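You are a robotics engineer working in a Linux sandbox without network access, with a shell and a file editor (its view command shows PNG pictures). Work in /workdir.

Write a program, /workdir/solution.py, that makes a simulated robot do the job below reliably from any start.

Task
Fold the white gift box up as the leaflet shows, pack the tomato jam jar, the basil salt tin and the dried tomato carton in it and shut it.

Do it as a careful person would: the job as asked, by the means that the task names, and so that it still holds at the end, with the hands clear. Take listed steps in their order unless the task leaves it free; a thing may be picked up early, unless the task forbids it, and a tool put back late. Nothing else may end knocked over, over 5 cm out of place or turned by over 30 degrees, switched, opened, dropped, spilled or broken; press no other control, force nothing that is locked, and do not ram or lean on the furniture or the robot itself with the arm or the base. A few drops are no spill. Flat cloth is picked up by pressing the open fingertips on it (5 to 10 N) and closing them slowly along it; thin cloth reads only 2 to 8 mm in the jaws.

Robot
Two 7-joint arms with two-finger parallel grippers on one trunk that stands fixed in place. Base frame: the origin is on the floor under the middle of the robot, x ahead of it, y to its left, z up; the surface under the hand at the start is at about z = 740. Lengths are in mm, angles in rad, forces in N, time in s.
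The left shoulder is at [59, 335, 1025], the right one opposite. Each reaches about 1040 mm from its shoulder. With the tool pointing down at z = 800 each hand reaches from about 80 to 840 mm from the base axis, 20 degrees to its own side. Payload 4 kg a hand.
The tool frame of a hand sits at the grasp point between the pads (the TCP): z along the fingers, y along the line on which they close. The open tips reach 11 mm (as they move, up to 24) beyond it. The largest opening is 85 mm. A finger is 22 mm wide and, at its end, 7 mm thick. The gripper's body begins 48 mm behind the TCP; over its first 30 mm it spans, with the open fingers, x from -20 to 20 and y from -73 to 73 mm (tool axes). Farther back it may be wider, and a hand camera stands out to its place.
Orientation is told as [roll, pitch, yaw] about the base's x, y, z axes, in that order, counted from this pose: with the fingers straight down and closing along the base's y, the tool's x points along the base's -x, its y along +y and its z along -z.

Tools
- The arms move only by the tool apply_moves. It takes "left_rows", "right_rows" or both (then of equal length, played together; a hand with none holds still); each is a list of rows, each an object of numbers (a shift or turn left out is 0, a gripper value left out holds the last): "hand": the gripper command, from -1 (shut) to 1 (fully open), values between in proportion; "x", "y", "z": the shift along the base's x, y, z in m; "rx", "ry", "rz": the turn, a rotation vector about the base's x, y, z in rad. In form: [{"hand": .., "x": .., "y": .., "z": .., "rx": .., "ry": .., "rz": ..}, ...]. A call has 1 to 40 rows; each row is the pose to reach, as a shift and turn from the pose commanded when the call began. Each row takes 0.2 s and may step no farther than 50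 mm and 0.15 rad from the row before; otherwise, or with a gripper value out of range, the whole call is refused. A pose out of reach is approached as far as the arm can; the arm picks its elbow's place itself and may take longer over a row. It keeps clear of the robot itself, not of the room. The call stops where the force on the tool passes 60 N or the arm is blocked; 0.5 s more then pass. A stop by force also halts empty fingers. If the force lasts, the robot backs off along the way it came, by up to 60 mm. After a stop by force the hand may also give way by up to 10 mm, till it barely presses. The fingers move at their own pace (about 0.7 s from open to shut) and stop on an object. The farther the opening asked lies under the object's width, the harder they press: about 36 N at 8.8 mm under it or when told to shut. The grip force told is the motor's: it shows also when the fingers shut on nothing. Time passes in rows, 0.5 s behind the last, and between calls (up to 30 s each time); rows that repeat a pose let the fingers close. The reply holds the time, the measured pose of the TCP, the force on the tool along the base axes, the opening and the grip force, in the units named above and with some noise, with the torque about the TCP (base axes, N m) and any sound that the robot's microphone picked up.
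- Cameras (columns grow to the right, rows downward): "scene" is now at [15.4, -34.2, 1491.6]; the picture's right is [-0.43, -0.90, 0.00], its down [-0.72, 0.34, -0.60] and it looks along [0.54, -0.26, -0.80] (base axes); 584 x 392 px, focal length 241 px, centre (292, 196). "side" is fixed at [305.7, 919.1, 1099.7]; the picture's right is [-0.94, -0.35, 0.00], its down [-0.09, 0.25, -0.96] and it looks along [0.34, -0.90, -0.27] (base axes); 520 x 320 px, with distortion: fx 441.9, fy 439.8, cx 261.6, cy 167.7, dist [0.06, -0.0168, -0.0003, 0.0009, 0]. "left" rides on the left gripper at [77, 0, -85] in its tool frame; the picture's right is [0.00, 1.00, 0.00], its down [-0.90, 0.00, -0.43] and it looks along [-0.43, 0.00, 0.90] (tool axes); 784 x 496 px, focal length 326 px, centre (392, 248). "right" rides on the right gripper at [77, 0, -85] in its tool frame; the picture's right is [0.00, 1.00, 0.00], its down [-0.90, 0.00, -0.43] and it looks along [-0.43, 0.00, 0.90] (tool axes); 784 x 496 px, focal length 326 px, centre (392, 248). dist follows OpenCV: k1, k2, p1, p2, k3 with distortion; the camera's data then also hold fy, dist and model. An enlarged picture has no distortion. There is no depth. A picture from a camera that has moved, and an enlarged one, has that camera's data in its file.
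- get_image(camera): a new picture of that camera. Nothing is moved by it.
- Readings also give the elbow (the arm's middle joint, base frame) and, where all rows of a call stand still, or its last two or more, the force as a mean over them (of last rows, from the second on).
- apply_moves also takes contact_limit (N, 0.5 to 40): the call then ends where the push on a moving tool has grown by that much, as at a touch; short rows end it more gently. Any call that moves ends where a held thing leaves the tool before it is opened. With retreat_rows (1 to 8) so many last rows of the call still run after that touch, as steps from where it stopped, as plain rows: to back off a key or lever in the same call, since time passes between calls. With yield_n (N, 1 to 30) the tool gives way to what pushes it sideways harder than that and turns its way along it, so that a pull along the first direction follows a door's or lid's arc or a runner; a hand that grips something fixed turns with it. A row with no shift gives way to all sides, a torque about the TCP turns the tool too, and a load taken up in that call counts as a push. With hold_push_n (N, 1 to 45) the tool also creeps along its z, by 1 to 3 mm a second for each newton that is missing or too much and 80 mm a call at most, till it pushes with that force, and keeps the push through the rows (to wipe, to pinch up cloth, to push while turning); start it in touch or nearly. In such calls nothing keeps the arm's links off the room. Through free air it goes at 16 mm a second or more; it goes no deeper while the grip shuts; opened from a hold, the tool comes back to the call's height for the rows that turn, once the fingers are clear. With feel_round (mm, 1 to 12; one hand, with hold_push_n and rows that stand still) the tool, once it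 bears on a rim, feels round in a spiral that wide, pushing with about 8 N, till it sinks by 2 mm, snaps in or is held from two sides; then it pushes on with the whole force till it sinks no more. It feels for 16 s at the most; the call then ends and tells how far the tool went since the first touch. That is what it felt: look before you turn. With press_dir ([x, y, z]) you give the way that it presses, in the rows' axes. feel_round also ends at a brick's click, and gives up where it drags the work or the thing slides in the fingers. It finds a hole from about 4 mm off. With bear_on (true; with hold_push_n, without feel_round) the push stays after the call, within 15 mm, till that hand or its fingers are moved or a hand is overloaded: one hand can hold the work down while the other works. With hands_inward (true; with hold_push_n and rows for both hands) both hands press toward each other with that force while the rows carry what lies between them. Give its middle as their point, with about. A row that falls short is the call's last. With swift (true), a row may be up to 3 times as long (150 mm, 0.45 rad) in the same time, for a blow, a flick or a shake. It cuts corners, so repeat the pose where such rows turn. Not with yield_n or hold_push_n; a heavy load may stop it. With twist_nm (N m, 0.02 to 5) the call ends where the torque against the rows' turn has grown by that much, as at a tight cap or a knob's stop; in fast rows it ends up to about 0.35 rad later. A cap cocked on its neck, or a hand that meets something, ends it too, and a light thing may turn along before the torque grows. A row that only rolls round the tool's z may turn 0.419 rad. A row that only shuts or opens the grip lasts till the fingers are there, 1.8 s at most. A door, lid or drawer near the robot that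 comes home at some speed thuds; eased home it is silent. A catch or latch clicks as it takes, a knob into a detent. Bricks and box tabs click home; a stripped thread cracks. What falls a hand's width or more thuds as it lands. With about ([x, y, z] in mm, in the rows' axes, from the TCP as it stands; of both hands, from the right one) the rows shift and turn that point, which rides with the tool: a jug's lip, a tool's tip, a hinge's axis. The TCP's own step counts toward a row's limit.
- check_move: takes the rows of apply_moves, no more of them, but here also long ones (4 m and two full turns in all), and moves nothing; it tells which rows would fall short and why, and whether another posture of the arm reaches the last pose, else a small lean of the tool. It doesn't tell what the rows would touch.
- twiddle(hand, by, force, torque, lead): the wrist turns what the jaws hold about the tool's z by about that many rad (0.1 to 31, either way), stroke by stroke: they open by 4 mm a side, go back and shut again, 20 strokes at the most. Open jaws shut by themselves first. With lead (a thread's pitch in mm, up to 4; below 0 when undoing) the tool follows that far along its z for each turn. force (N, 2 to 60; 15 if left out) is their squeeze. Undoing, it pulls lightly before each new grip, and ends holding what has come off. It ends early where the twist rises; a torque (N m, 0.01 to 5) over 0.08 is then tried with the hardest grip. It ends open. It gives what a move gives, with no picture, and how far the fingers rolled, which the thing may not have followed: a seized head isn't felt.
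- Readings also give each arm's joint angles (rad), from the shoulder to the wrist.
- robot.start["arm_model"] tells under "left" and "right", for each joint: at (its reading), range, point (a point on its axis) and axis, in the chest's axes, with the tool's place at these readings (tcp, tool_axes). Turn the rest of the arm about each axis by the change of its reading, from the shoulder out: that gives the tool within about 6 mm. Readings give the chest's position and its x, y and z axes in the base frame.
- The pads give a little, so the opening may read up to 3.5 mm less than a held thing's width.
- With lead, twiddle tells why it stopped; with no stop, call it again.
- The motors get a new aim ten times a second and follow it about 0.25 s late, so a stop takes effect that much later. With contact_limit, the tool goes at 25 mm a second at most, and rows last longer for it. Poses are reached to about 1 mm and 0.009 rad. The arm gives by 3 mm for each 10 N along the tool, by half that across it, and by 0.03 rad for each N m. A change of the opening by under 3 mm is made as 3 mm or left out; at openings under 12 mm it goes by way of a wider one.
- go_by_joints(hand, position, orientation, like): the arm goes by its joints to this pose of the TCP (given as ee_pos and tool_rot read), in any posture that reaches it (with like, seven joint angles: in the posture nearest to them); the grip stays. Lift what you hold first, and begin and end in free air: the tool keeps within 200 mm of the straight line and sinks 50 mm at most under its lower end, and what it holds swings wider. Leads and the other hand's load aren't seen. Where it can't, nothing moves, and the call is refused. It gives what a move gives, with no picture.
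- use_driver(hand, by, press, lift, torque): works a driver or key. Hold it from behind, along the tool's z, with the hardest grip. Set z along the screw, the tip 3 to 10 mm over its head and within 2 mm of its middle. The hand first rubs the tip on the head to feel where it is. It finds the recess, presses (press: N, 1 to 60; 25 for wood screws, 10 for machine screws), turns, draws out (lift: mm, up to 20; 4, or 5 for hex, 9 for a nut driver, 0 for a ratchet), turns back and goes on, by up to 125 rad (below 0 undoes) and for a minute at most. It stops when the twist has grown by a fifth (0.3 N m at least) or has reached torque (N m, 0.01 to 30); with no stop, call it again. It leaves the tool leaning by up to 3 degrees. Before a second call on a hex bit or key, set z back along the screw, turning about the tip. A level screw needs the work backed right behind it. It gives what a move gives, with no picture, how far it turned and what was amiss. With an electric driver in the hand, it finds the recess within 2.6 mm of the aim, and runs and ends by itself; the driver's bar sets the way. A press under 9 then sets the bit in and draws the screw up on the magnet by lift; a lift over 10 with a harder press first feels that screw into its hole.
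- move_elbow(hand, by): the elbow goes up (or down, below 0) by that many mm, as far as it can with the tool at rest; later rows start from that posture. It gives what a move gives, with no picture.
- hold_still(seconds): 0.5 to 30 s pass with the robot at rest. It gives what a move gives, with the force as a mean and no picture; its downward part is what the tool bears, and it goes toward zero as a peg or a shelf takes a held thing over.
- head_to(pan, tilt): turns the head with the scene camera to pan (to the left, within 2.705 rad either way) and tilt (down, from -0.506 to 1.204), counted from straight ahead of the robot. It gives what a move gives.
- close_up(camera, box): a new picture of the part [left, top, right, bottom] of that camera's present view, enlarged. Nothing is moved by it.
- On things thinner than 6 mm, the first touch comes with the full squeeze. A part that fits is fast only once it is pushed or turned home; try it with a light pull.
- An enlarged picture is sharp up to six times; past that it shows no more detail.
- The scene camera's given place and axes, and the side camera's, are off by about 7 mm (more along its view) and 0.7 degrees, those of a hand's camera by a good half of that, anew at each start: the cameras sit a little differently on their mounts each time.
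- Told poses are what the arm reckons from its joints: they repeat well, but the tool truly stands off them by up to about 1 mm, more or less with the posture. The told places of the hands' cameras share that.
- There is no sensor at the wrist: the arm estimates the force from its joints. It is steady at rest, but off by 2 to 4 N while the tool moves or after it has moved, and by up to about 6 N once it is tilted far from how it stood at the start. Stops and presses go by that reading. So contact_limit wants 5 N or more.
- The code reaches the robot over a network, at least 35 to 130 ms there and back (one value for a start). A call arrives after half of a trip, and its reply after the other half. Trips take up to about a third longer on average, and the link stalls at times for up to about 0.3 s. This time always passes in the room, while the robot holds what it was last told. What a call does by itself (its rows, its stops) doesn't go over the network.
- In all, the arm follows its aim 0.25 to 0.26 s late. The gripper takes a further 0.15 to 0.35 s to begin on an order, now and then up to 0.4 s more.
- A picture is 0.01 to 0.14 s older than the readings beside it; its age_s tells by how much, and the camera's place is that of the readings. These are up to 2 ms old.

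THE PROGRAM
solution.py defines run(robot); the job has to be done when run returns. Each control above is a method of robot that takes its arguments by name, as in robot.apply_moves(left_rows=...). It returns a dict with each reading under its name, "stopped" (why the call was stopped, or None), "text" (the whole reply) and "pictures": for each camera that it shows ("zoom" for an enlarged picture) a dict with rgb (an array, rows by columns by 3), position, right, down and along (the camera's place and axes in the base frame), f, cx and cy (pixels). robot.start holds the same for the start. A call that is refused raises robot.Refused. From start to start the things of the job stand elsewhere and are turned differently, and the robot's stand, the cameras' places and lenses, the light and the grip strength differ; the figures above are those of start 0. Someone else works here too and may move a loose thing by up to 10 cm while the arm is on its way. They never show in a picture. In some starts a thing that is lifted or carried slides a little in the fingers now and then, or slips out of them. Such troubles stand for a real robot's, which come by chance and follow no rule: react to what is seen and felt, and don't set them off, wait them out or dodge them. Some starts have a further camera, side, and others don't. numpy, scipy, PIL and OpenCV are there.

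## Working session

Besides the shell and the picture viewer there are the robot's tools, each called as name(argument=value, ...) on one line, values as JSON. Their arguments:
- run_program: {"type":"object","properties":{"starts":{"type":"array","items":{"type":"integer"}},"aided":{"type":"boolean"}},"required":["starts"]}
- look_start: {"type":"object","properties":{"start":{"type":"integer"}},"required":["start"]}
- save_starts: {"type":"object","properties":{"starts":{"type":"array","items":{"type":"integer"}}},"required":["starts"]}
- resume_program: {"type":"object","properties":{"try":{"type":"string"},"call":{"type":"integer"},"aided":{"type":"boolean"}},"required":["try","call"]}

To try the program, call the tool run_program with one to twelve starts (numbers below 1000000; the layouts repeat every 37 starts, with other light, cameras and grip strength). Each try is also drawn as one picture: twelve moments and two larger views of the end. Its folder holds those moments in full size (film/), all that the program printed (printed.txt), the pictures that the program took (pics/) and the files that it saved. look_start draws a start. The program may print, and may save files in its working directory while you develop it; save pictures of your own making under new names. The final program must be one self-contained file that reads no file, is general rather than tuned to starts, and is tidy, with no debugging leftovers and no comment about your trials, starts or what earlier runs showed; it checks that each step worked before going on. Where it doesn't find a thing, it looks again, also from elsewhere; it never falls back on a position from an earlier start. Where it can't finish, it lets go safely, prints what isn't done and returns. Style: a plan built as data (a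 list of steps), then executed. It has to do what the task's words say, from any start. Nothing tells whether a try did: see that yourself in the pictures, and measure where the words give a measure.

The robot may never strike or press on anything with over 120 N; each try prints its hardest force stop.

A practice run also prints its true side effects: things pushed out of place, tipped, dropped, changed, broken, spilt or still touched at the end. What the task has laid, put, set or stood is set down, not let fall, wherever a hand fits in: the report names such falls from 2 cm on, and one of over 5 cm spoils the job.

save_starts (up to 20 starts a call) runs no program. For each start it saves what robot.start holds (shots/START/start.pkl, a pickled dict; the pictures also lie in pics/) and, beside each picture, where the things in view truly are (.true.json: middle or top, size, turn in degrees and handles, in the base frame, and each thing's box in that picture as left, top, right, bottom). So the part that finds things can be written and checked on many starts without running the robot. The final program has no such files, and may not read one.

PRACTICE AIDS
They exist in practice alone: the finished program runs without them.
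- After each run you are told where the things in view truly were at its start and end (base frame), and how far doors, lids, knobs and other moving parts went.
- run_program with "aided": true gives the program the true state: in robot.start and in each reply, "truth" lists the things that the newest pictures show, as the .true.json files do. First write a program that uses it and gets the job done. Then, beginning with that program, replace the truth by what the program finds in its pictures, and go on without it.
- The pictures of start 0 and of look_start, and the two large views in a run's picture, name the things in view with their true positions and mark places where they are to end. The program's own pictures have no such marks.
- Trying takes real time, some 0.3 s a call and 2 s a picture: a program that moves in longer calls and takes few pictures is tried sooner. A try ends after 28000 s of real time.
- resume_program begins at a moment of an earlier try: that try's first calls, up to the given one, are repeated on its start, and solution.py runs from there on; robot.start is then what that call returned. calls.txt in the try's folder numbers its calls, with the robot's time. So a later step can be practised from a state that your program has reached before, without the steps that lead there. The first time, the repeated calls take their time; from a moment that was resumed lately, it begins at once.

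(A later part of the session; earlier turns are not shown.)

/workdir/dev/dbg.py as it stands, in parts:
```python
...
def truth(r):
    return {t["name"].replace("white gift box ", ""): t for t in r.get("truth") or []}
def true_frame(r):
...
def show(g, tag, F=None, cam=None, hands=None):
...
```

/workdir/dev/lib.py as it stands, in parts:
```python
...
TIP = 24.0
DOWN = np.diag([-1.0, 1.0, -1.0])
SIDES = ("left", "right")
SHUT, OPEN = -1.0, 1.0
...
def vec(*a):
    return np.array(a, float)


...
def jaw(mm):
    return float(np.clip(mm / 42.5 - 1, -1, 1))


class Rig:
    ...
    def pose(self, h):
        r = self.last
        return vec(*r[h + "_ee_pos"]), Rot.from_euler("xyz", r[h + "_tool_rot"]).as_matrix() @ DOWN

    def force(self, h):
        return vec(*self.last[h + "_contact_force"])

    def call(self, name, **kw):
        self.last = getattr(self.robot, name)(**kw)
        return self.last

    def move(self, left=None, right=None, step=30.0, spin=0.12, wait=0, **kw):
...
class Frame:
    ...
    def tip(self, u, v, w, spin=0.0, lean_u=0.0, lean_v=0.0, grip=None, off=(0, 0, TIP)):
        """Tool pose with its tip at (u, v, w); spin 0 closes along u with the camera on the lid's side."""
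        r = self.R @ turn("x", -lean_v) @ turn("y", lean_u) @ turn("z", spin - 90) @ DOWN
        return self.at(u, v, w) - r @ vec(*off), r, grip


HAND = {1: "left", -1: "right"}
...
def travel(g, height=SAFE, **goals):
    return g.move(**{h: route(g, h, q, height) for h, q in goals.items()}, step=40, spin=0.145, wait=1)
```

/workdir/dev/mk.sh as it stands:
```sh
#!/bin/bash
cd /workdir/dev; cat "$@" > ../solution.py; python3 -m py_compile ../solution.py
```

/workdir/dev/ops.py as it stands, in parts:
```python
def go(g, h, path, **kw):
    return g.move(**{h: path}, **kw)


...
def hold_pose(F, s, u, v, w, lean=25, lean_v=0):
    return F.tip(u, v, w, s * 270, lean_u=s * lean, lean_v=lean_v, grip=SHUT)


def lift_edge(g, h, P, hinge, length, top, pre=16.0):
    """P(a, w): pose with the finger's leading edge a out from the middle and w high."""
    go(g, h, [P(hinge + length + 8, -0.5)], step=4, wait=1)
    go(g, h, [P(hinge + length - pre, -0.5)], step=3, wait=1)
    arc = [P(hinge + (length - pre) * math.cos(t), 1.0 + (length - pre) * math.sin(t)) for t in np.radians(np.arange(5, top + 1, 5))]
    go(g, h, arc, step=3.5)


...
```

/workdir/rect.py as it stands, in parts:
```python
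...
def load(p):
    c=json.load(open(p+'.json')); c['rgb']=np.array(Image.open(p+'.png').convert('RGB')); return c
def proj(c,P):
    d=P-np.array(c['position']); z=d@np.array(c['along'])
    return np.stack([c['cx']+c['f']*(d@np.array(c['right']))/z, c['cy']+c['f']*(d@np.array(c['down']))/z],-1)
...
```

resume_program(try="runs/014_start4", call=7, aided=true)

```text
start 4: the program ran to its end; ended at 56 s after 19 calls; force stops 0; side effects: gift is still touched; gift left side is still touched; picture: runs/018_start4/film.png
truly, at the start (base frame, mm): white gift box middle [597.0, 168.0, 741.0], turned 64.0 degrees; tomato jam jar middle [598.0, -97.0, 759.0], turned 9.0 degrees; white gift box inside top [596.0, 168.0, 743.0], turned 64.0 degrees; basil salt tin middle [475.0, -203.0, 753.0], turned -123.0 degrees; dried tomato carton middle [805.0, -182.0, 753.0], turned 0.0 degrees; white gift box back wall middle [502.0, 214.0, 741.0], turned to -0.0 degrees (shut 90.0, open 0.0); white gift box lid middle [412.0, 257.0, 741.0], turned to 0.0 degrees (shut 90.0, open 0.0); white gift box right back ear middle [551.0, 313.0, 741.0], turned to 0.0 degrees (shut 90.0, open 0.0); white gift box right lid wing middle [452.0, 349.0, 741.0], turned to 0.0 degrees (shut 90.0, open 0.0); white gift box left lid wing middle [365.0, 168.0, 741.0], turned to 0.0 degrees (shut 90.0, open 0.0); white gift box left back ear middle [455.0, 114.0, 741.0], turned to 0.0 degrees (shut 90.0, open 0.0); white gift box lid flap middle [325.0, 299.0, 741.0], turned to 0.0 degrees (shut 90.0, open 0.0); white gift box right side middle [645.0, 267.0, 741.0], turned to 0.0 degrees (shut 90.0, open 0.0); white gift box left side middle [549.0, 68.0, 741.0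], turned to 0.0 degrees (shut 90.0, open 0.0); white gift box front wall middle [693.0, 122.0, 741.0], turned to -0.0 degrees (shut 90.0, open 0.0); white gift box right front ear middle [742.0, 221.0, 741.0], turned to -0.0 degrees (shut 90.0, open 0.0)
truly, at the end (base frame, mm): white gift box middle [492.0, 175.0, 741.0], turned 82.0 degrees; tomato jam jar middle [598.0, -97.0, 759.0], turned 9.0 degrees; white gift box inside top [490.0, 175.0, 743.0], turned 82.0 degrees; basil salt tin middle [475.0, -203.0, 753.0], turned -123.0 degrees; dried tomato carton middle [805.0, -182.0, 753.0], turned 0.0 degrees; white gift box left side middle [476.0, 66.0, 748.0], turned to 15.5 degrees (shut 90.0, open 0.0); white gift box right side middle [507.0, 285.0, 741.0], turned to 0.0 degrees (shut 90.0, open 0.0); white gift box back wall middle [387.0, 190.0, 741.0], turned to 0.0 degrees (shut 90.0, open 0.0); white gift box front wall middle [596.0, 160.0, 742.0], turned to 0.0 degrees (shut 90.0, open 0.0); white gift box left back ear middle [372.0, 82.0, 748.0], turned to 0.0 degrees (shut 90.0, open 0.0); white gift box left front ear middle [583.0, 51.0, 748.0], turned to 0.1 degrees (shut 90.0, open 0.0); white gift box wall top middle [624.0, 156.0, 742.0], turned to -0.0 degrees (shut 90.0, open 0.0); white gift box right back ear middle [403.0, 299.0, 742.0], turned to 0.0 degrees (shut 90.0, open 0.0); white gift box right front ear middle [614.0, 269.0, 742.0], turned to 0.0 degrees (shut 90.0, open 0.0); white gift box inner wall middle [650.0, 152.0, 742.0], turned to -0.0 degrees (shut 90.0, open 0.0); white gift box lid middle [287.0, 204.0, 742.0], turned to -0.0 degrees (shut 90.0, open 0.0)
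truly, parts that move: white gift box back wall turns from 90 (shut) to 0 (open) degrees: -0 at the start, -0 to -0 on the way, 0 at the end; white gift box lid turns from 90 (shut) to 0 (open) degrees: 0 at the start, 0 to 0 on the way, -0 at the end; white gift box right back ear turns from 90 (shut) to 0 (open) degrees: 0 at the start, 0 to 0 on the way, 0 at the end; white gift box right lid wing turns from 90 (shut) to 0 (open) degrees: 0 at the start, 0 to 0 on the way, 0 at the end; white gift box left lid wing turns from 90 (shut) to 0 (open) degrees: 0 at the start, 0 to 0 on the way, 0 at the end; white gift box left back ear turns from 90 (shut) to 0 (open) degrees: 0 at the start, 0 to 0 on the way, 0 at the end; white gift box lid flap turns from 90 (shut) to 0 (open) degrees: 0 at the start, 0 to 0 on the way, 0 at the end; white gift box right side turns from 90 (shut) to 0 (open) degrees: 0 at the start, 0 to 0 on the way, 0 at the end
[w2] t=38.8 Rtip=[-153.8,0.3,3.4] e=0.5 f=[0,0,2] box=[491.0,174.0,741.0],82.0,0 
[w0] t=40.0 Rtip=[-153.7,0.7,1.1] e=0.8 f=[-1,0,2] box=[491.0,174.0,741.0],82.0,0 
[w-2] t=41.1 Rtip=[-153.7,0.3,0.6] e=1.7 f=[0,1,5] box=[491.0,174.0,741.0],82.0,0 
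[w-4] t=42.3 Rtip=[-153.7,0.3,0.6] e=3.7 f=[-1,1,9] box=[491.0,174.0,741.0],82.0,0 
[a134] t=43.7 Rtip=[-146.7,-1.3,0.4] e=4.1 f=[-5,-1,8] box=[491.0,174.0,741.0],82.0,0 
[a130] t=44.9 Rtip=[-144.5,-1.2,0.7] e=5.2 f=[-7,0,9] box=[491.0,174.0,741.0],82.0,0 
[a126] t=46.1 Rtip=[-144.4,-1.2,0.8] e=8.2 f=[-14,1,11] box=[491.0,174.0,741.0],82.0,0 
[a122] t=47.3 Rtip=[-144.0,-1.1,0.7] e=11.3 f=[-18,2,12] box=[491.0,174.0,741.0],82.0,0 
[a118] t=48.5 Rtip=[-143.9,-1.3,0.9] e=14.8 f=[-24,5,15] box=[491.0,174.0,741.0],82.0,0 
[w-1] t=49.5 Rtip=[-143.7,-1.3,0.9] e=14.1 f=[-22,2,10] box=[491.0,174.0,741.0],82.0,0 
[w2] t=50.5 Rtip=[-143.7,-1.5,0.7] e=14.3 f=[-20,1,4] box=[491.0,175.0,741.0],82.0,0 
[w5] t=51.4 Rtip=[-143.5,-1.6,1.7] e=14.6 f=[-19,0,0] box=[491.0,175.0,741.0],82.0,0 
[w8] t=52.4 Rtip=[-143.1,-1.7,4.4] e=14.3 f=[-18,1,-1] box=[491.0,175.0,741.0],82.0,0 LS=4
[w11] t=53.4 Rtip=[-142.7,-1.6,7.7] e=13.9 f=[-17,1,-1] box=[492.0,175.0,741.0],82.0,0 LS=8
[w14] t=54.4 Rtip=[-142.2,-1.9,10.7] e=13.4 f=[-16,0,-2] box=[492.0,175.0,741.0],82.0,0 LS=12
[w17] t=55.5 Rtip=[-141.2,-1.8,13.5] e=12.6 f=[-14,1,-2] box=[492.0,175.0,741.0],82.0,0 LS=16
```

```bash
cd /workdir/dev; cat > e6.py <<'E'

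def run(robot):
    import pickle
    g = Rig(robot)
    F = Frame(450,60,90)
    travel(g, left=F.tip(60,0,330,270), right=F.tip(-400,0,300,-270))
    g.call("head_to", pan=0.3, tilt=0.75)
    cam = g.call("get_image", camera="scene")["pictures"]["scene"]
    c = vec(*cam["position"]); p = vec(480,120,1130)
    x = (c-p)/np.linalg.norm(c-p)
    z = np.cross(x,[0,0,1]); z/=np.linalg.norm(z)
    if z[1]>0: z=-z
    out=[]
    def shot(tag):
        d = g.pose("left")[0] - 20*g.pose("left")[1][:,2] - c
        px = cam["cx"]+cam["f"]*(d@cam["right"])/(d@cam["along"]); py = cam["cy"]+cam["f"]*(d@cam["down"])/(d@cam["along"])
        r = g.call("close_up", camera="scene", box=[int(px-66),int(py-44),int(px+66),int(py+44)])
        out.append((tag, r["pictures"]["zoom"], g.pose("left"), r["left_opening"]))
    for name,xx in (("x",-x),("y",np.cross(z,x))):
        R = np.stack([xx,np.cross(z,xx),z],1)
        try:
            g.call("go_by_joints", hand="left", position=p.tolist(), orientation=Rot.from_matrix(R@DOWN).as_euler("xyz").tolist())
        except Exception as e:
            print(name,e); continue
        g.cmd["left"]=g.pose("left")
        for o in ((0,25,50,85) if name=="x" else (0,)):
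            go(g,"left",[(None,None,jaw(o))],wait=5); shot(name+str(o))
    pickle.dump(out,open("prof.pkl","wb"))
E
./mk.sh lib.py dbg.py ops.py e6.py
```

```text
(no output)
```

resume_program(try="runs/014_start4", call=7)

```text
start 4: the program crashed; ended at 47 s after 6 calls; force stops 0; side effects: none; picture: runs/019_start4/film.png
truly, at the start (base frame, mm): white gift box middle [597.0, 168.0, 741.0], turned 64.0 degrees; tomato jam jar middle [598.0, -97.0, 759.0], turned 9.0 degrees; white gift box inside top [596.0, 168.0, 743.0], turned 64.0 degrees; basil salt tin middle [475.0, -203.0, 753.0], turned -123.0 degrees; dried tomato carton middle [805.0, -182.0, 753.0], turned 0.0 degrees; white gift box back wall middle [502.0, 214.0, 741.0], turned to -0.0 degrees (shut 90.0, open 0.0); white gift box lid middle [412.0, 257.0, 741.0], turned to 0.0 degrees (shut 90.0, open 0.0); white gift box right back ear middle [551.0, 313.0, 741.0], turned to 0.0 degrees (shut 90.0, open 0.0); white gift box right lid wing middle [452.0, 349.0, 741.0], turned to 0.0 degrees (shut 90.0, open 0.0); white gift box left lid wing middle [365.0, 168.0, 741.0], turned to 0.0 degrees (shut 90.0, open 0.0); white gift box left back ear middle [455.0, 114.0, 741.0], turned to 0.0 degrees (shut 90.0, open 0.0); white gift box lid flap middle [325.0, 299.0, 741.0], turned to 0.0 degrees (shut 90.0, open 0.0); white gift box right side middle [645.0, 267.0, 741.0], turned to 0.0 degrees (shut 90.0, open 0.0); white gift box left side middle [549.0, 68.0, 741.0], turned to 0.0 degrees (shut 90.0, open 0.0); white gift box front wall middle [693.0, 122.0, 741.0], turned to -0.0 degrees (shut 90.0, open 0.0); white gift box right front ear middle [742.0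, 221.0, 741.0], turned to -0.0 degrees (shut 90.0, open 0.0)
truly, at the end (base frame, mm): white gift box middle [490.0, 174.0, 742.0], turned 82.0 degrees; tomato jam jar middle [598.0, -97.0, 759.0], turned 9.0 degrees; white gift box inside top [489.0, 175.0, 743.0], turned 82.0 degrees; basil salt tin middle [475.0, -203.0, 753.0], turned -123.0 degrees; dried tomato carton middle [805.0, -182.0, 753.0], turned 0.0 degrees; white gift box left side middle [475.0, 65.0, 741.0], turned to -0.0 degrees (shut 90.0, open 0.0); white gift box left back ear middle [371.0, 80.0, 742.0], turned to 0.0 degrees (shut 90.0, open 0.0); white gift box back wall middle [386.0, 189.0, 742.0], turned to -0.0 degrees (shut 90.0, open 0.0); white gift box front wall middle [595.0, 159.0, 742.0], turned to 0.0 degrees (shut 90.0, open 0.0); white gift box left front ear middle [581.0, 50.0, 742.0], turned to 0.1 degrees (shut 90.0, open 0.0); white gift box wall top middle [622.0, 156.0, 742.0], turned to -0.0 degrees (shut 90.0, open 0.0); white gift box right side middle [506.0, 284.0, 741.0], turned to -0.0 degrees (shut 90.0, open 0.0); white gift box inner wall middle [649.0, 152.0, 742.0], turned to -0.0 degrees (shut 90.0, open 0.0); white gift box right back ear middle [402.0, 298.0, 742.0], turned to 0.0 degrees (shut 90.0, open 0.0); white gift box right front ear middle [612.0, 269.0, 742.0], turned to 0.0 degrees (shut 90.0, open 0.0); white gift box lid middle [286.0, 203.0, 741.0], turned to -0.0 degrees (shut 90.0, open 0.0)
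truly, parts that move: white gift box back wall turns from 90 (shut) to 0 (open) degrees: -0 at the start, -0 to -0 on the way, -0 at the end; white gift box lid turns from 90 (shut) to 0 (open) degrees: 0 at the start, 0 to 0 on the way, -0 at the end; white gift box right back ear turns from 90 (shut) to 0 (open) degrees: 0 at the start, 0 to 0 on the way, 0 at the end; white gift box right lid wing turns from 90 (shut) to 0 (open) degrees: 0 at the start, 0 to 0 on the way, 0 at the end; white gift box left lid wing turns from 90 (shut) to 0 (open) degrees: 0 at the start, 0 to 0 on the way, 0 at the end; white gift box left back ear turns from 90 (shut) to 0 (open) degrees: 0 at the start, 0 to 0 on the way, 0 at the end; white gift box lid flap turns from 90 (shut) to 0 (open) degrees: 0 at the start, 0 to 0 on the way, 0 at the end; white gift box right side turns from 90 (shut) to 0 (open) degrees: 0 at the start, 0 to 0 on the way, -0 at the end
Traceback (most recent call last):
  File "solution.py", line 255, in run
    go(g,"left",[(None,None,jaw(o))],wait=5); shot(name+str(o))
                                              ~~~~^^^^^^^^^^^^^
  File "solution.py", line 246, in shot
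    out.append((tag, r["pictures"]["zoom"], g.pose("left"), r["left_opening"]))
                                            ~~~~~~^^^^^^^^
  File "solution.py", line 39, in pose
    return vec(*r[h + "_ee_pos"]), Rot.from_euler("xyz", r[h + "_tool_rot"]).as_matrix() @ DOWN
                ~^^^^^^^^^^^^^^^
KeyError: 'left_ee_pos'
```

```bash
cd /workdir/dev; python3 - <<'E'
s=open('e6.py').read()
s=s.replace('r = g.call("close_up", camera="scene", box=','r = robot.close_up(camera="scene", box=').replace('r["left_opening"]','g.last["left_opening"]')
open('e6.py','w').write(s)
E
./mk.sh lib.py dbg.py ops.py e6.py
```

```text
(no output)
```

resume_program(try="runs/014_start4", call=7)

```text
start 4: the program ran to its end; ended at 62 s after 15 calls; force stops 0; side effects: none; picture: runs/020_start4/film.png
truly, at the start (base frame, mm): white gift box middle [597.0, 168.0, 741.0], turned 64.0 degrees; tomato jam jar middle [598.0, -97.0, 759.0], turned 9.0 degrees; white gift box inside top [596.0, 168.0, 743.0], turned 64.0 degrees; basil salt tin middle [475.0, -203.0, 753.0], turned -123.0 degrees; dried tomato carton middle [805.0, -182.0, 753.0], turned 0.0 degrees; white gift box back wall middle [502.0, 214.0, 741.0], turned to -0.0 degrees (shut 90.0, open 0.0); white gift box lid middle [412.0, 257.0, 741.0], turned to 0.0 degrees (shut 90.0, open 0.0); white gift box right back ear middle [551.0, 313.0, 741.0], turned to 0.0 degrees (shut 90.0, open 0.0); white gift box right lid wing middle [452.0, 349.0, 741.0], turned to 0.0 degrees (shut 90.0, open 0.0); white gift box left lid wing middle [365.0, 168.0, 741.0], turned to 0.0 degrees (shut 90.0, open 0.0); white gift box left back ear middle [455.0, 114.0, 741.0], turned to 0.0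 degrees (shut 90.0, open 0.0); white gift box lid flap middle [325.0, 299.0, 741.0], turned to 0.0 degrees (shut 90.0, open 0.0); white gift box right side middle [645.0, 267.0, 741.0], turned to 0.0 degrees (shut 90.0, open 0.0); white gift box left side middle [549.0, 68.0, 741.0], turned to 0.0 degrees (shut 90.0, open 0.0); white gift box front wall middle [693.0, 122.0, 741.0], turned to -0.0 degrees (shut 90.0, open 0.0); white gift box right front ear middle [742.0, 221.0, 741.0], turned to -0.0 degrees (shut 90.0, open 0.0)
truly, at the end (base frame, mm): white gift box middle [490.0, 174.0, 742.0], turned 82.0 degrees; tomato jam jar middle [598.0, -97.0, 759.0], turned 9.0 degrees; white gift box inside top [489.0, 175.0, 743.0], turned 82.0 degrees; basil salt tin middle [475.0, -203.0, 753.0], turned -123.0 degrees; dried tomato carton middle [805.0, -182.0, 753.0], turned 0.0 degrees; white gift box left side middle [475.0, 65.0, 741.0], turned to -0.0 degrees (shut 90.0, open 0.0); white gift box left back ear middle [371.0, 80.0, 742.0], turned to 0.0 degrees (shut 90.0, open 0.0); white gift box back wall middle [386.0, 189.0, 742.0], turned to -0.0 degrees (shut 90.0, open 0.0); white gift box front wall middle [595.0, 159.0, 742.0], turned to 0.0 degrees (shut 90.0, open 0.0); white gift box left front ear middle [581.0, 50.0, 742.0], turned to 0.1 degrees (shut 90.0, open 0.0); white gift box wall top middle [622.0, 156.0, 742.0], turned to -0.0 degrees (shut 90.0, open 0.0); white gift box right side middle [506.0, 284.0, 741.0], turned to -0.0 degrees (shut 90.0, open 0.0); white gift box inner wall middle [649.0, 152.0, 742.0], turned to -0.0 degrees (shut 90.0, open 0.0); white gift box right back ear middle [402.0, 298.0, 742.0], turned to 0.0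 degrees (shut 90.0, open 0.0); white gift box right front ear middle [612.0, 269.0, 742.0], turned to 0.0 degrees (shut 90.0, open 0.0); white gift box lid middle [286.0, 203.0, 741.0], turned to -0.0 degrees (shut 90.0, open 0.0)
truly, parts that move: white gift box back wall turns from 90 (shut) to 0 (open) degrees: -0 at the start, -0 to -0 on the way, -0 at the end; white gift box lid turns from 90 (shut) to 0 (open) degrees: 0 at the start, 0 to 0 on the way, -0 at the end; white gift box right back ear turns from 90 (shut) to 0 (open) degrees: 0 at the start, 0 to 0 on the way, 0 at the end; white gift box right lid wing turns from 90 (shut) to 0 (open) degrees: 0 at the start, 0 to 0 on the way, 0 at the end; white gift box left lid wing turns from 90 (shut) to 0 (open) degrees: 0 at the start, 0 to 0 on the way, 0 at the end; white gift box left back ear turns from 90 (shut) to 0 (open) degrees: 0 at the start, 0 to 0 on the way, 0 at the end; white gift box lid flap turns from 90 (shut) to 0 (open) degrees: 0 at the start, 0 to 0 on the way, 0 at the end; white gift box right side turns from 90 (shut) to 0 (open) degrees: 0 at the start, 0 to 0 on the way, -0 at the end
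```

```bash
cd /workdir; ls runs/020_start4; cat > prof.py <<'E'
import pickle,numpy as np,cv2
from PIL import Image
from rect import proj
out=pickle.load(open('runs/020_start4/prof.pkl','rb'))
ims=[]
for tag,c,(p,R),o in out:
    sc=3
    A,Z=np.meshgrid(np.arange(-85,85,1/sc),np.arange(-100,35,1/sc))
    ax=R[:,1] if tag[0]=='x' else R[:,0]
    P=p+A[...,None]*ax+Z[...,None]*R[:,2]
    q=proj(c,P).astype(np.float32)-.5
    im=cv2.remap(np.asarray(c['rgb']),q[...,0],q[...,1],cv2.INTER_CUBIC)
    im=(255*(im/255.)**0.55).astype(np.uint8)
    for a in range(-80,81,20): cv2.line(im,((a+85)*sc,0),((a+85)*sc,400),(0,160,255),1); cv2.putText(im,str(a),((a+85)*sc,12),0,.4,(255,255,0))
    for z in range(-96,30,20): cv2.line(im,(0,(z+100)*sc),(520,(z+100)*sc),(0,160,255),1); cv2.putText(im,str(24-z),(0,(z+100)*sc-2),0,.4,(255,0,0))
    cv2.putText(im,f"{tag} {o}",(380,395),0,.6,(255,0,0),2); ims.append(im)
while len(ims)<6: ims.append(ims[0]*0)
Image.fromarray(np.vstack([np.hstack(ims[:3]),np.hstack(ims[3:])])).save('/tmp/a.png')
E
python3 prof.py
```

```text
calls.txt
film
film.png
pics
printed.txt
prof.pkl
solution.py
```

View /tmp/a.png

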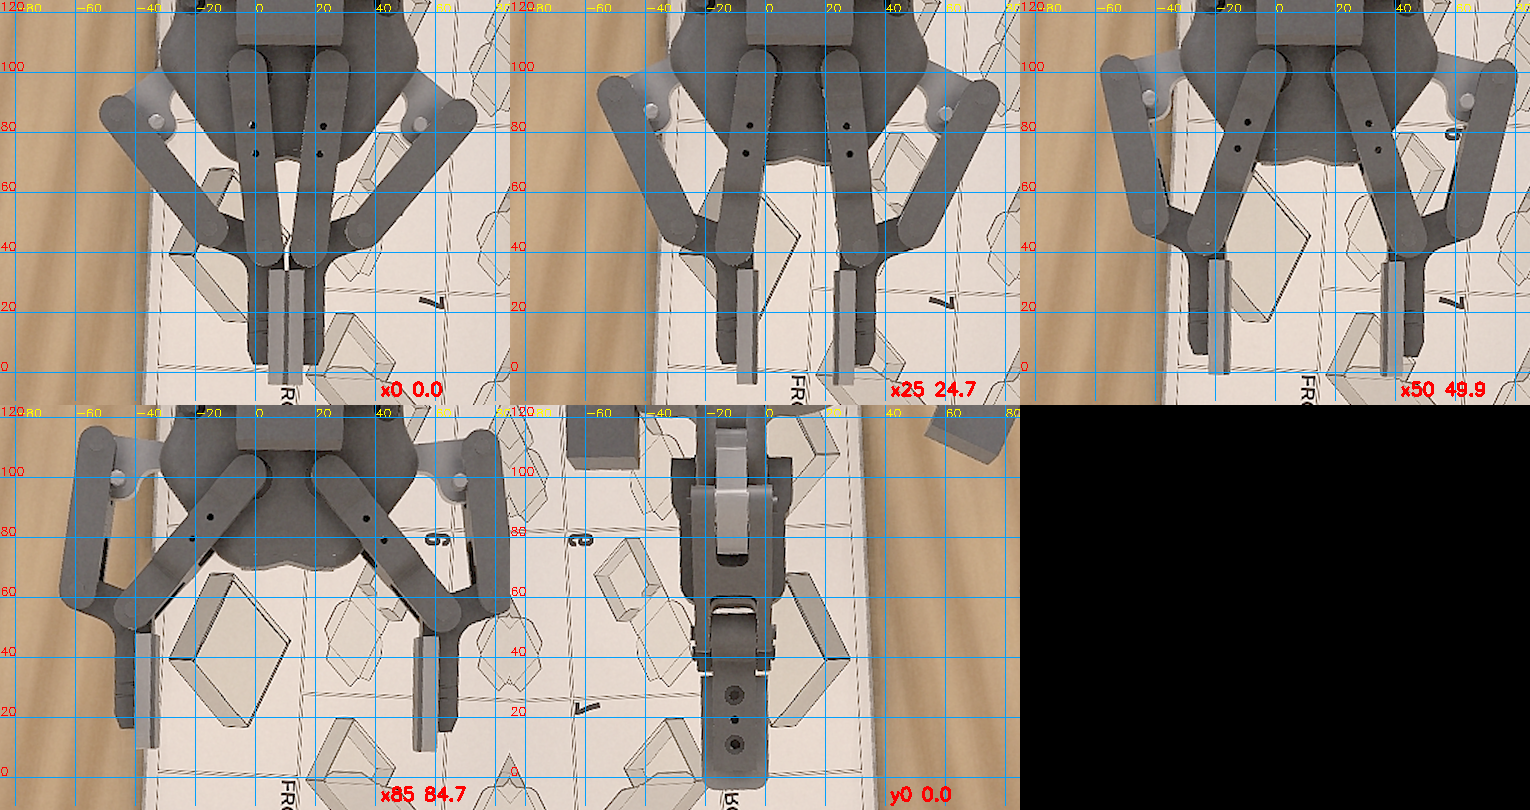

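```bash
cd /workdir/dev
python3 - <<'E'
s=open('ops.py').read()
a=s.index("def lift_edge"); 
s=s[:a]+'''def lift_edge(g, h, P, hinge, length, top, pre=15.0):
    """P(a, w): pose with the finger's leading edge a out from the middle and w high."""
    go(g, h, [P(hinge + length + 8, -4)], step=5, wait=1)
    go(g, h, [P(hinge + length - pre, -4)], step=4, wait=1)
    arc = [P(hinge + (length - pre) * math.cos(t), 1.0 + (length - pre) * math.sin(t)) for t in np.radians(np.arange(0, top + 1, 5))]
    go(g, h, arc, step=4)


def fold_side(g, F, s, low=2):
    h, o = HAND[s], HAND[-s]
    P = lambda a, w, lean=-5: F.tip(s * a, 0, w, s * 270, lean_u=s * lean, grip=SHUT, off=(-11, 0, TIP))
    travel(g, **{h: P(143, 12), o: hold_pose(F, -s, 0, 0, 12)})
    go(g, o, [hold_pose(F, -s, 0, 0, -14)], step=5, wait=1)
    lift_edge(g, h, P, 86.5, 48.1, 45); show(g, "lifted", F)
    go(g, h, [P(112, 33), P(100,34), P(84, 36, 0), P(68, 30, 0), P(56, 18, 0), P(52, low, 0)], step=5, wait=2); show(g, "over", F)
    go(g, h, [P(56, 25, 0), P(80, 38, 0), P(110, 38, 0)], step=8, wait=1); show(g, "rest", F, hands=[h])


def fold_ear(g, F, s, e, over=175):
    h, o = HAND[s], HAND[-s]
    def P(phi, r=38.0, w=20.0, gap=0.0):
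        t = math.radians(phi)
        d, n = vec(-math.sin(t), math.cos(t)), vec(math.cos(t), math.sin(t))
        c = vec(86.5, 78.3) + r * d + (1.5 + gap + 11 * abs(n[0]) + 10 * abs(n[1])) * n
        return F.tip(s * c[0], e * c[1], w, s * 270, grip=SHUT)
    travel(g, **{h: P(0, gap=42), o: hold_pose(F, -s, -s * 20, -e * 20, 12)})
    go(g, o, [hold_pose(F, -s, -s * 20, -e * 20, -9)], step=5, wait=1)
    go(g, h, [P(a) for a in np.linspace(0, over, 18)], step=8, wait=2); show(g, "ear over", F)
    go(g, h, [P(a) for a in np.linspace(over, 60, 8)], step=12, wait=1); show(g, "ear rest", F, hands=[h])


def tip_depth(opening):
    return float(np.interp(opening, [0, 25, 50, 70, 85], [24, 24, 21, 16.5, 11]))


def roll_front(g, F, s):
    h, o = HAND[s], HAND[-s]
    def P(v, w, opening=60, lean=0):
        """v: where the pad of the inner finger is."""
        return F.tip(0, v, w, s * 270, lean_v=lean, grip=jaw(opening), off=(0, -s * opening / 2 * -1, tip_depth(opening)))
    L = lambda a, w: P(-a - 6.5, w, 60, 3)
    H = lambda w: F.tip(0, 35, w, -s * 270, lean_u=-s * 25, lean_v=15, grip=SHUT)
    travel(g, **{h: L(190, 12), o: H(12)}); show(g, "at", F)
    go(g, o, [H(-10)], step=5, wait=1)
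    lift_edge(g, h, L, 81.5, 99.8, 45, pre=8); show(g, "lifted", F)
    go(g, h, [P(-100, 66)], step=8, wait=1); show(g, "up", F, hands=[h])
    go(g, h, [P(-62, 62), P(-48, 56)], step=6, wait=1); show(g, "over", F, hands=[h])
    go(g, h, [P(-48, 38)], step=5, wait=1); show(g, "down", F, hands=[h])
    go(g, h, [P(-50, 28, 40), P(-56, 18, 30)], step=3, wait=2); show(g, "down2", F, hands=[h])
    go(g, h, [P(-64, 14, 20), P(-78, 14, 0)], step=3, wait=4); show(g, "pinch", F, hands=[h]); print(g.last[h + "_opening"])
    go(g, h, [P(-58, 14, 40)], step=5, wait=2); go(g, h, [P(-58, 90, 40)], step=15, wait=2); show(g, "free", F, hands=[h])
'''
open('ops.py','w').write(s)
E
python3 - <<'E'
exec(open('/workdir/dev/lib.py').read())
F=Frame(0,0,90)
for s in (1,-1):
    p,r,_=F.tip(0,0,0,s*270); print(s, np.round(F.R.T@r,2).T)
E
```

```text
1 [[ 1. -0.  0.]
 [-0. -1.  0.]
 [ 0.  0. -1.]]
-1 [[-1. -0.  0.]
 [-0.  1.  0.]
 [ 0.  0. -1.]]
```

```bash
cd /workdir/dev; sed -i 's/-s \* opening \/ 2 \* -1/-s * opening \/ 2/' ops.py
cat > e4.py <<'E'

def run(robot):
    g = Rig(robot); g.call("get_image", camera="scene"); F = true_frame(g.last)
    for s in (1,-1):
        fold_side(g, F, s); F = true_frame(g.last)
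    for s in (1,-1):
        fold_ear(g, F, s, -1); F = true_frame(g.last)
    g.call("get_image", camera="right")
    roll_front(g, F, 1)
    travel(g, left=F.tip(200,0,120,270), right=F.tip(-200,0,120,-270))
    show(g,"end",F,"scene")
E
./mk.sh lib.py dbg.py ops.py e4.py
```

```text
(no output)
```

resume_program(try="runs/014_start4", call=7, aided=true)

```text
start 4: the program ran to its end; ended at 137 s after 38 calls; force stops 0; side effects: none; picture: runs/021_start4/film.png
truly, at the start (base frame, mm): white gift box middle [597.0, 168.0, 741.0], turned 64.0 degrees; tomato jam jar middle [598.0, -97.0, 759.0], turned 9.0 degrees; white gift box inside top [596.0, 168.0, 743.0], turned 64.0 degrees; basil salt tin middle [475.0, -203.0, 753.0], turned -123.0 degrees; dried tomato carton middle [805.0, -182.0, 753.0], turned 0.0 degrees; white gift box back wall middle [502.0, 214.0, 741.0], turned to -0.0 degrees (shut 90.0, open 0.0); white gift box lid middle [412.0, 257.0, 741.0], turned to 0.0 degrees (shut 90.0, open 0.0); white gift box right back ear middle [551.0, 313.0, 741.0], turned to 0.0 degrees (shut 90.0, open 0.0); white gift box right lid wing middle [452.0, 349.0, 741.0], turned to 0.0 degrees (shut 90.0, open 0.0); white gift box left lid wing middle [365.0, 168.0, 741.0], turned to 0.0 degrees (shut 90.0, open 0.0); white gift box left back ear middle [455.0, 114.0, 741.0], turned to 0.0 degrees (shut 90.0, open 0.0); white gift box lid flap middle [325.0, 299.0, 741.0], turned to 0.0 degrees (shut 90.0, open 0.0); white gift box right side middle [645.0, 267.0, 741.0], turned to 0.0 degrees (shut 90.0, open 0.0); white gift box left side middle [549.0, 68.0, 741.0], turned to 0.0 degrees (shut 90.0, open 0.0); white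 gift box front wall middle [693.0, 122.0, 741.0], turned to -0.0 degrees (shut 90.0, open 0.0); white gift box right front ear middle [742.0, 221.0, 741.0], turned to -0.0 degrees (shut 90.0, open 0.0)
truly, at the end (base frame, mm): white gift box middle [495.0, 179.0, 742.0], turned 82.0 degrees; tomato jam jar middle [598.0, -97.0, 759.0], turned 9.0 degrees; white gift box inside top [493.0, 179.0, 743.0], turned 82.0 degrees; basil salt tin middle [475.0, -203.0, 753.0], turned -123.0 degrees; dried tomato carton middle [805.0, -182.0, 753.0], turned 0.0 degrees; white gift box right side middle [508.0, 268.0, 765.0], turned to 81.5 degrees (shut 90.0, open 0.0); white gift box left side middle [478.0, 69.0, 743.0], turned to 2.6 degrees (shut 90.0, open 0.0); white gift box right back ear middle [411.0, 298.0, 763.0], turned to -35.8 degrees (shut 90.0, open 0.0); white gift box right front ear middle [582.0, 227.0, 770.0], turned to 88.8 degrees (shut 90.0, open 0.0); white gift box left front ear middle [585.0, 53.0, 743.0], turned to 0.1 degrees (shut 90.0, open 0.0); white gift box left back ear middle [374.0, 85.0, 743.0], turned to 0.0 degrees (shut 90.0, open 0.0); white gift box back wall middle [390.0, 194.0, 742.0], turned to 0.0 degrees (shut 90.0, open 0.0); white gift box front wall middle [599.0, 163.0, 742.0], turned to 0.1 degrees (shut 90.0, open 0.0); white gift box right lid wing middle [302.0, 309.0, 742.0], turned to 0.0 degrees (shut 90.0, open 0.0); white gift box left lid wing middle [273.0, 110.0, 742.0], turned to 0.0 degrees (shut 90.0, open 0.0); white gift box wall top middle [626.0, 159.0, 742.0], turned to 0.2 degrees (shut 90.0, open 0.0)
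truly, parts that move: white gift box back wall turns from 90 (shut) to 0 (open) degrees: -0 at the start, -0 to -0 on the way, 0 at the end; white gift box lid turns from 90 (shut) to 0 (open) degrees: 0 at the start, -0.1 to 0 on the way, -0 at the end; white gift box right back ear turns from 90 (shut) to 0 (open) degrees: 0 at the start, -76.1 to 0 on the way, -35.8 at the end; white gift box right lid wing turns from 90 (shut) to 0 (open) degrees: 0 at the start, 0 to 0 on the way, 0 at the end; white gift box left lid wing turns from 90 (shut) to 0 (open) degrees: 0 at the start, 0 to 0 on the way, 0 at the end; white gift box left back ear turns from 90 (shut) to 0 (open) degrees: 0 at the start, 0 to 0 on the way, 0 at the end; white gift box lid flap turns from 90 (shut) to 0 (open) degrees: 0 at the start, 0 to 0 on the way, 0 at the end; white gift box right side turns from 90 (shut) to 0 (open) degrees: 0 at the start, 0 to 160.7 on the way, 81.5 at the end
[lifted] t=43.7 Ltip=[136.2,-1.1,31.3] e=15.8 f=[22,0,11] Rtip=[1.2,-0.9,6.8] e=20.8 f=[-11,7,31] box=[492.0,175.0,741.0],82.0,0 RS=39
[over] t=48.7 Ltip=[65.8,-1.0,14.0] e=12.3 f=[6,4,23] Rtip=[1.3,-1.1,6.8] e=20.8 f=[-10,7,31] box=[492.0,175.0,741.0],82.0,0 RS=161 RFE=-76 RBE=-76
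[rest] t=51.7 Ltip=[120.6,-0.2,38.4] e=0.6 f=[-1,0,0] box=[492.0,175.0,741.0],82.0,0 RS=82 RFE=-36 RBE=-36
[lifted] t=63.0 Ltip=[1.8,-2.2,6.7] e=20.9 f=[4,7,43] Rtip=[-120.6,0.7,25.6] e=0.7 f=[0,1,0] box=[493.0,177.0,741.0],82.0,0 LS=3 RS=82 RFE=-36 RBE=-36
[over] t=68.7 Ltip=[1.6,-2.4,6.7] e=20.9 f=[3,7,43] Rtip=[-62.5,0.6,2.7] e=1.0 f=[-1,1,5] box=[493.0,177.0,741.0],82.0,0 LS=3 RS=82 RFE=-36 RBE=-36
[rest] t=71.7 Rtip=[-120.5,0.1,37.7] e=0.5 f=[0,0,0] box=[493.0,177.0,741.0],82.0,0 LS=3 RS=82 RFE=-36 RBE=-36
[ear over] t=84.6 Ltip=[69.3,-41.6,20.8] e=1.1 f=[-2,0,0] Rtip=[-18.3,18.7,7.1] e=16.2 f=[-7,4,24] box=[494.0,178.0,741.0],82.0,0 LS=3 RS=82 RFE=168 RBE=-36
[ear rest] t=87.7 Ltip=[61.2,-110.7,20.8] e=0.9 f=[-1,0,-1] box=[494.0,178.0,741.0],82.0,0 LS=3 RS=82 RFE=89 RBE=-36
[ear over] t=99.9 Ltip=[19.4,19.4,6.8] e=15.9 f=[0,7,35] Rtip=[-69.7,-41.2,20.5] e=0.6 f=[1,-1,0] box=[494.0,178.0,741.0],82.0,0 LS=3 RS=82 RFE=89 RBE=-36
[ear rest] t=103.1 Rtip=[-60.6,-110.5,20.5] e=1.0 f=[1,1,0] box=[494.0,177.0,741.0],82.0,0 LS=3 RS=82 RFE=89 RBE=-36
[at] t=107.1 Ltip=[-0.1,-227.0,8.1] e=0.5 f=[-1,0,0] Rtip=[0.3,34.5,11.4] e=0.9 f=[1,0,0] box=[494.0,178.0,742.0],82.0,0 LS=3 RS=82 RFE=89 RBE=-36
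[lifted] t=119.2 Ltip=[-0.7,-183.9,62.7] e=1.2 f=[0,-1,-1] Rtip=[3.1,33.1,7.0] e=17.2 f=[-5,5,24] box=[496.0,180.0,741.0],82.0,0 LS=3 RS=82 RFE=89 RBE=-36
[up] t=121.5 Ltip=[-0.2,-130.6,61.2] e=0.7 f=[-1,0,0] box=[496.0,181.0,741.0],82.0,0 LS=3 RS=82 RFE=89 RBE=-36
[over] t=124.3 Ltip=[-0.7,-78.2,51.4] e=1.0 f=[0,0,-1] box=[496.0,181.0,741.0],82.0,0 LS=3 RS=82 RFE=89 RBE=-36
[down] t=125.9 Ltip=[-0.9,-77.8,33.2] e=1.1 f=[-1,0,0] box=[496.0,181.0,741.0],82.0,0 LS=3 RS=82 RFE=89 RBE=-36
[down2] t=128.3 Ltip=[-0.4,-70.9,17.9] e=0.7 f=[-1,0,0] box=[496.0,181.0,741.0],82.0,0 LS=3 RS=82 RFE=89 RBE=-36
[pinch] t=130.4 Ltip=[0.0,-78.4,14.7] e=0.9 f=[0,0,0] box=[496.0,181.0,741.0],82.0,0 LS=3 RS=82 RFE=89 RBE=-36
0.0
[free] t=133.8 Ltip=[-0.4,-78.3,89.2] e=1.2 f=[0,0,0] box=[496.0,181.0,741.0],82.0,0 LS=3 RS=82 RFE=89 RBE=-36
[end] t=137.2 Ltip=[200.0,-0.3,120.2] e=0.3 f=[-1,0,1] Rtip=[-200.1,-0.3,119.7] e=0.5 f=[0,1,0] box=[495.0,179.0,742.0],82.0,0 LS=3 RS=82 RFE=89 RBE=-36
```

```bash
cd /workdir/dev; head -20 ../runs/021_start4/calls.txt | tr '\n' ';'
cat > e5.py <<'E'

def run(robot):
    g = Rig(robot); g.call("get_image", camera="scene"); F = true_frame(g.last)
    s=-1
    h, o = HAND[s], HAND[-s]
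    P = lambda a, w, lean=-5: F.tip(s * a, 0, w, s * 270, lean_u=s * lean, grip=SHUT, off=(-11, 0, TIP))
    travel(g, **{h: P(143, 12), o: hold_pose(F, -s, 0, 0, 12)})
    go(g, o, [hold_pose(F, -s, 0, 0, -14)], step=5, wait=1)
    hinge,length,pre=86.5,48.1,15
    go(g, h, [P(hinge + length + 8, -4)], step=5, wait=1); show(g,"down",F,hands=[h])
    go(g, h, [P(hinge + length - pre, -4)], step=4, wait=1); show(g,"pre",F,hands=[h])
    for t in np.radians(np.arange(0, 46, 5)):
        go(g,h,[P(hinge + (length - pre) * math.cos(t), 1.0 + (length - pre) * math.sin(t))],step=5); show(g,f"t{math.degrees(t):.0f}",F,hands=[h]); print(truth(g.last).get("left side",{}).get("now"))
E
./mk.sh lib.py dbg.py ops.py e5.py
```

```text
1 9.9 s go_by_joints;2 18.7 s go_by_joints;3 18.8 s get_image;4 22.8 s apply_moves;5 24.4 s apply_moves;6 30.0 s apply_moves;7 31.0 s apply_moves;8 31.0 s get_image;9 35.4 s apply_moves;10 37.4 s apply_moves;11 39.0 s apply_moves;12 40.9 s apply_moves;13 43.7 s apply_moves;14 48.7 s apply_moves;15 51.7 s apply_moves;16 54.6 s apply_moves;17 56.6 s apply_moves;18 58.2 s apply_moves;19 60.2 s apply_moves;20 63.0 s apply_moves;
```

resume_program(try="runs/021_start4", call=15, aided=true)

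```text
start 4: the program ran to its end; ended at 68 s after 15 calls; force stops 0; side effects: gift is still touched; gift left side is still touched; picture: runs/022_start4/film.png
truly, at the start (base frame, mm): white gift box middle [597.0, 168.0, 741.0], turned 64.0 degrees; tomato jam jar middle [598.0, -97.0, 759.0], turned 9.0 degrees; white gift box inside top [596.0, 168.0, 743.0], turned 64.0 degrees; basil salt tin middle [475.0, -203.0, 753.0], turned -123.0 degrees; dried tomato carton middle [805.0, -182.0, 753.0], turned 0.0 degrees; white gift box back wall middle [502.0, 214.0, 741.0], turned to -0.0 degrees (shut 90.0, open 0.0); white gift box lid middle [412.0, 257.0, 741.0], turned to 0.0 degrees (shut 90.0, open 0.0); white gift box right back ear middle [551.0, 313.0, 741.0], turned to 0.0 degrees (shut 90.0, open 0.0); white gift box right lid wing middle [452.0, 349.0, 741.0], turned to 0.0 degrees (shut 90.0, open 0.0); white gift box left lid wing middle [365.0, 168.0, 741.0], turned to 0.0 degrees (shut 90.0, open 0.0); white gift box left back ear middle [455.0, 114.0, 741.0], turned to 0.0 degrees (shut 90.0, open 0.0); white gift box lid flap middle [325.0, 299.0, 741.0], turned to 0.0 degrees (shut 90.0, open 0.0); white gift box right side middle [645.0, 267.0, 741.0], turned to 0.0 degrees (shut 90.0, open 0.0); white gift box left side middle [549.0, 68.0, 741.0], turned to 0.0 degrees (shut 90.0, open 0.0); white gift box front wall middle [693.0, 122.0, 741.0], turned to -0.0 degrees (shut 90.0, open 0.0); white gift box right front ear middle [742.0, 221.0, 741.0], turned to -0.0 degrees (shut 90.0, open 0.0)
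truly, at the end (base frame, mm): white gift box middle [494.0, 178.0, 741.0], turned 82.0 degrees; tomato jam jar middle [598.0, -97.0, 759.0], turned 9.0 degrees; white gift box inside top [492.0, 179.0, 743.0], turned 82.0 degrees; basil salt tin middle [475.0, -203.0, 753.0], turned -123.0 degrees; dried tomato carton middle [805.0, -182.0, 753.0], turned 0.0 degrees; white gift box left side middle [478.0, 69.0, 741.0], turned to 0.0 degrees (shut 90.0, open 0.0); white gift box right side middle [507.0, 267.0, 765.0], turned to 82.4 degrees (shut 90.0, open 0.0); white gift box back wall middle [389.0, 194.0, 742.0], turned to 0.0 degrees (shut 90.0, open 0.0); white gift box front wall middle [598.0, 163.0, 742.0], turned to 0.1 degrees (shut 90.0, open 0.0); white gift box left front ear middle [584.0, 53.0, 742.0], turned to 0.1 degrees (shut 90.0, open 0.0); white gift box left back ear middle [374.0, 85.0, 742.0], turned to 0.1 degrees (shut 90.0, open 0.0); white gift box wall top middle [626.0, 159.0, 742.0], turned to -0.0 degrees (shut 90.0, open 0.0); white gift box right back ear middle [410.0, 297.0, 763.0], turned to -36.3 degrees (shut 90.0, open 0.0); white gift box right front ear middle [610.0, 269.0, 763.0], turned to -36.2 degrees (shut 90.0, open 0.0); white gift box inner wall middle [652.0, 155.0, 742.0], turned to -0.0 degrees (shut 90.0, open 0.0); white gift box lid middle [290.0, 209.0, 742.0], turned to -0.0 degrees (shut 90.0, open 0.0)
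truly, parts that move: white gift box back wall turns from 90 (shut) to 0 (open) degrees: -0 at the start, -0 to -0 on the way, 0 at the end; white gift box lid turns from 90 (shut) to 0 (open) degrees: 0 at the start, 0 to 0 on the way, -0 at the end; white gift box right back ear turns from 90 (shut) to 0 (open) degrees: 0 at the start, -76.1 to 0 on the way, -36.3 at the end; white gift box right lid wing turns from 90 (shut) to 0 (open) degrees: 0 at the start, 0 to 0 on the way, 0 at the end; white gift box left lid wing turns from 90 (shut) to 0 (open) degrees: 0 at the start, 0 to 0 on the way, 0 at the end; white gift box left back ear turns from 90 (shut) to 0 (open) degrees: 0 at the start, 0 to 0.1 on the way, 0.1 at the end; white gift box lid flap turns from 90 (shut) to 0 (open) degrees: 0 at the start, 0 to 0 on the way, 0 at the end; white gift box right side turns from 90 (shut) to 0 (open) degrees: 0 at the start, 0 to 160.7 on the way, 82.4 at the end
[down] t=58.1 Rtip=[-155.8,0.7,0.6] e=4.3 f=[-15,11,47] box=[492.0,175.0,741.0],82.0,0 RS=82 RFE=-36 RBE=-36
[pre] t=60.1 Rtip=[-144.7,-3.0,0.6] e=14.4 f=[-28,8,48] box=[492.0,175.0,741.0],82.0,0 RS=82 RFE=-36 RBE=-36
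[t0] t=60.9 Rtip=[-144.7,-3.0,0.7] e=13.9 f=[-28,7,40] box=[492.0,175.0,741.0],82.0,0 RS=82 RFE=-36 RBE=-36
-0.0
[t5] t=61.6 Rtip=[-144.6,-3.0,0.7] e=14.5 f=[-27,6,35] box=[492.0,175.0,741.0],82.0,0 RS=82 RFE=-36 RBE=-36
0.0
[t10] t=62.4 Rtip=[-144.5,-3.0,0.8] e=15.8 f=[-25,5,30] box=[492.0,175.0,741.0],82.0,0 RS=82 RFE=-36 RBE=-36
0.0
[t15] t=63.2 Rtip=[-144.5,-3.1,0.8] e=17.6 f=[-25,3,25] box=[492.0,175.0,741.0],82.0,0 RS=82 RFE=-36 RBE=-36
0.1
[t20] t=64.0 Rtip=[-144.4,-3.0,0.8] e=19.9 f=[-24,2,21] box=[492.0,175.0,741.0],82.0,0 RS=82 RFE=-36 RBE=-36
0.1
[t25] t=64.7 Rtip=[-144.3,-2.9,1.0] e=22.2 f=[-23,1,17] box=[492.0,175.0,741.0],82.0,0 RS=82 RFE=-36 RBE=-36
0.1
[t30] t=65.5 Rtip=[-144.2,-3.0,1.1] e=24.7 f=[-25,2,12] box=[492.0,175.0,741.0],82.0,0 RS=82 RFE=-36 RBE=-36
0.1
[t35] t=66.3 Rtip=[-144.1,-3.0,1.1] e=27.4 f=[-25,0,9] box=[492.0,175.0,741.0],82.0,0 RS=82 RFE=-36 RBE=-36
0.2
[t40] t=67.0 Rtip=[-140.9,-3.3,1.0] e=28.4 f=[-22,0,6] box=[494.0,178.0,741.0],82.0,0 RS=82 RFE=-36 RBE=-36
-0.0
[t45] t=67.8 Rtip=[-140.9,-3.2,1.1] e=31.0 f=[-23,-1,4] box=[494.0,178.0,741.0],82.0,0 RS=82 RFE=-36 RBE=-36
0.0
```

```bash
cd /workdir/dev; cat >> dbg.py <<'E'
def begin(robot):
    g = Rig(robot)
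    hs = [h for h in SIDES if np.linalg.norm(g.force(h)) > 6]
    if hs:
        g.move(**{h: [(g.cmd[h][0] + vec(0, 0, 32), None)] for h in hs}, step=8, wait=2)
        for h in hs: g.cmd[h] = g.pose(h)
    g.call("get_image", camera="scene")
    return g, true_frame(g.last)
E
sed -i 's/g = Rig(robot); g.call("get_image", camera="scene"); F = true_frame(g.last)/g, F = begin(robot)/' e4.py e5.py
./mk.sh lib.py dbg.py ops.py e5.py
```

```text
(no output)
```

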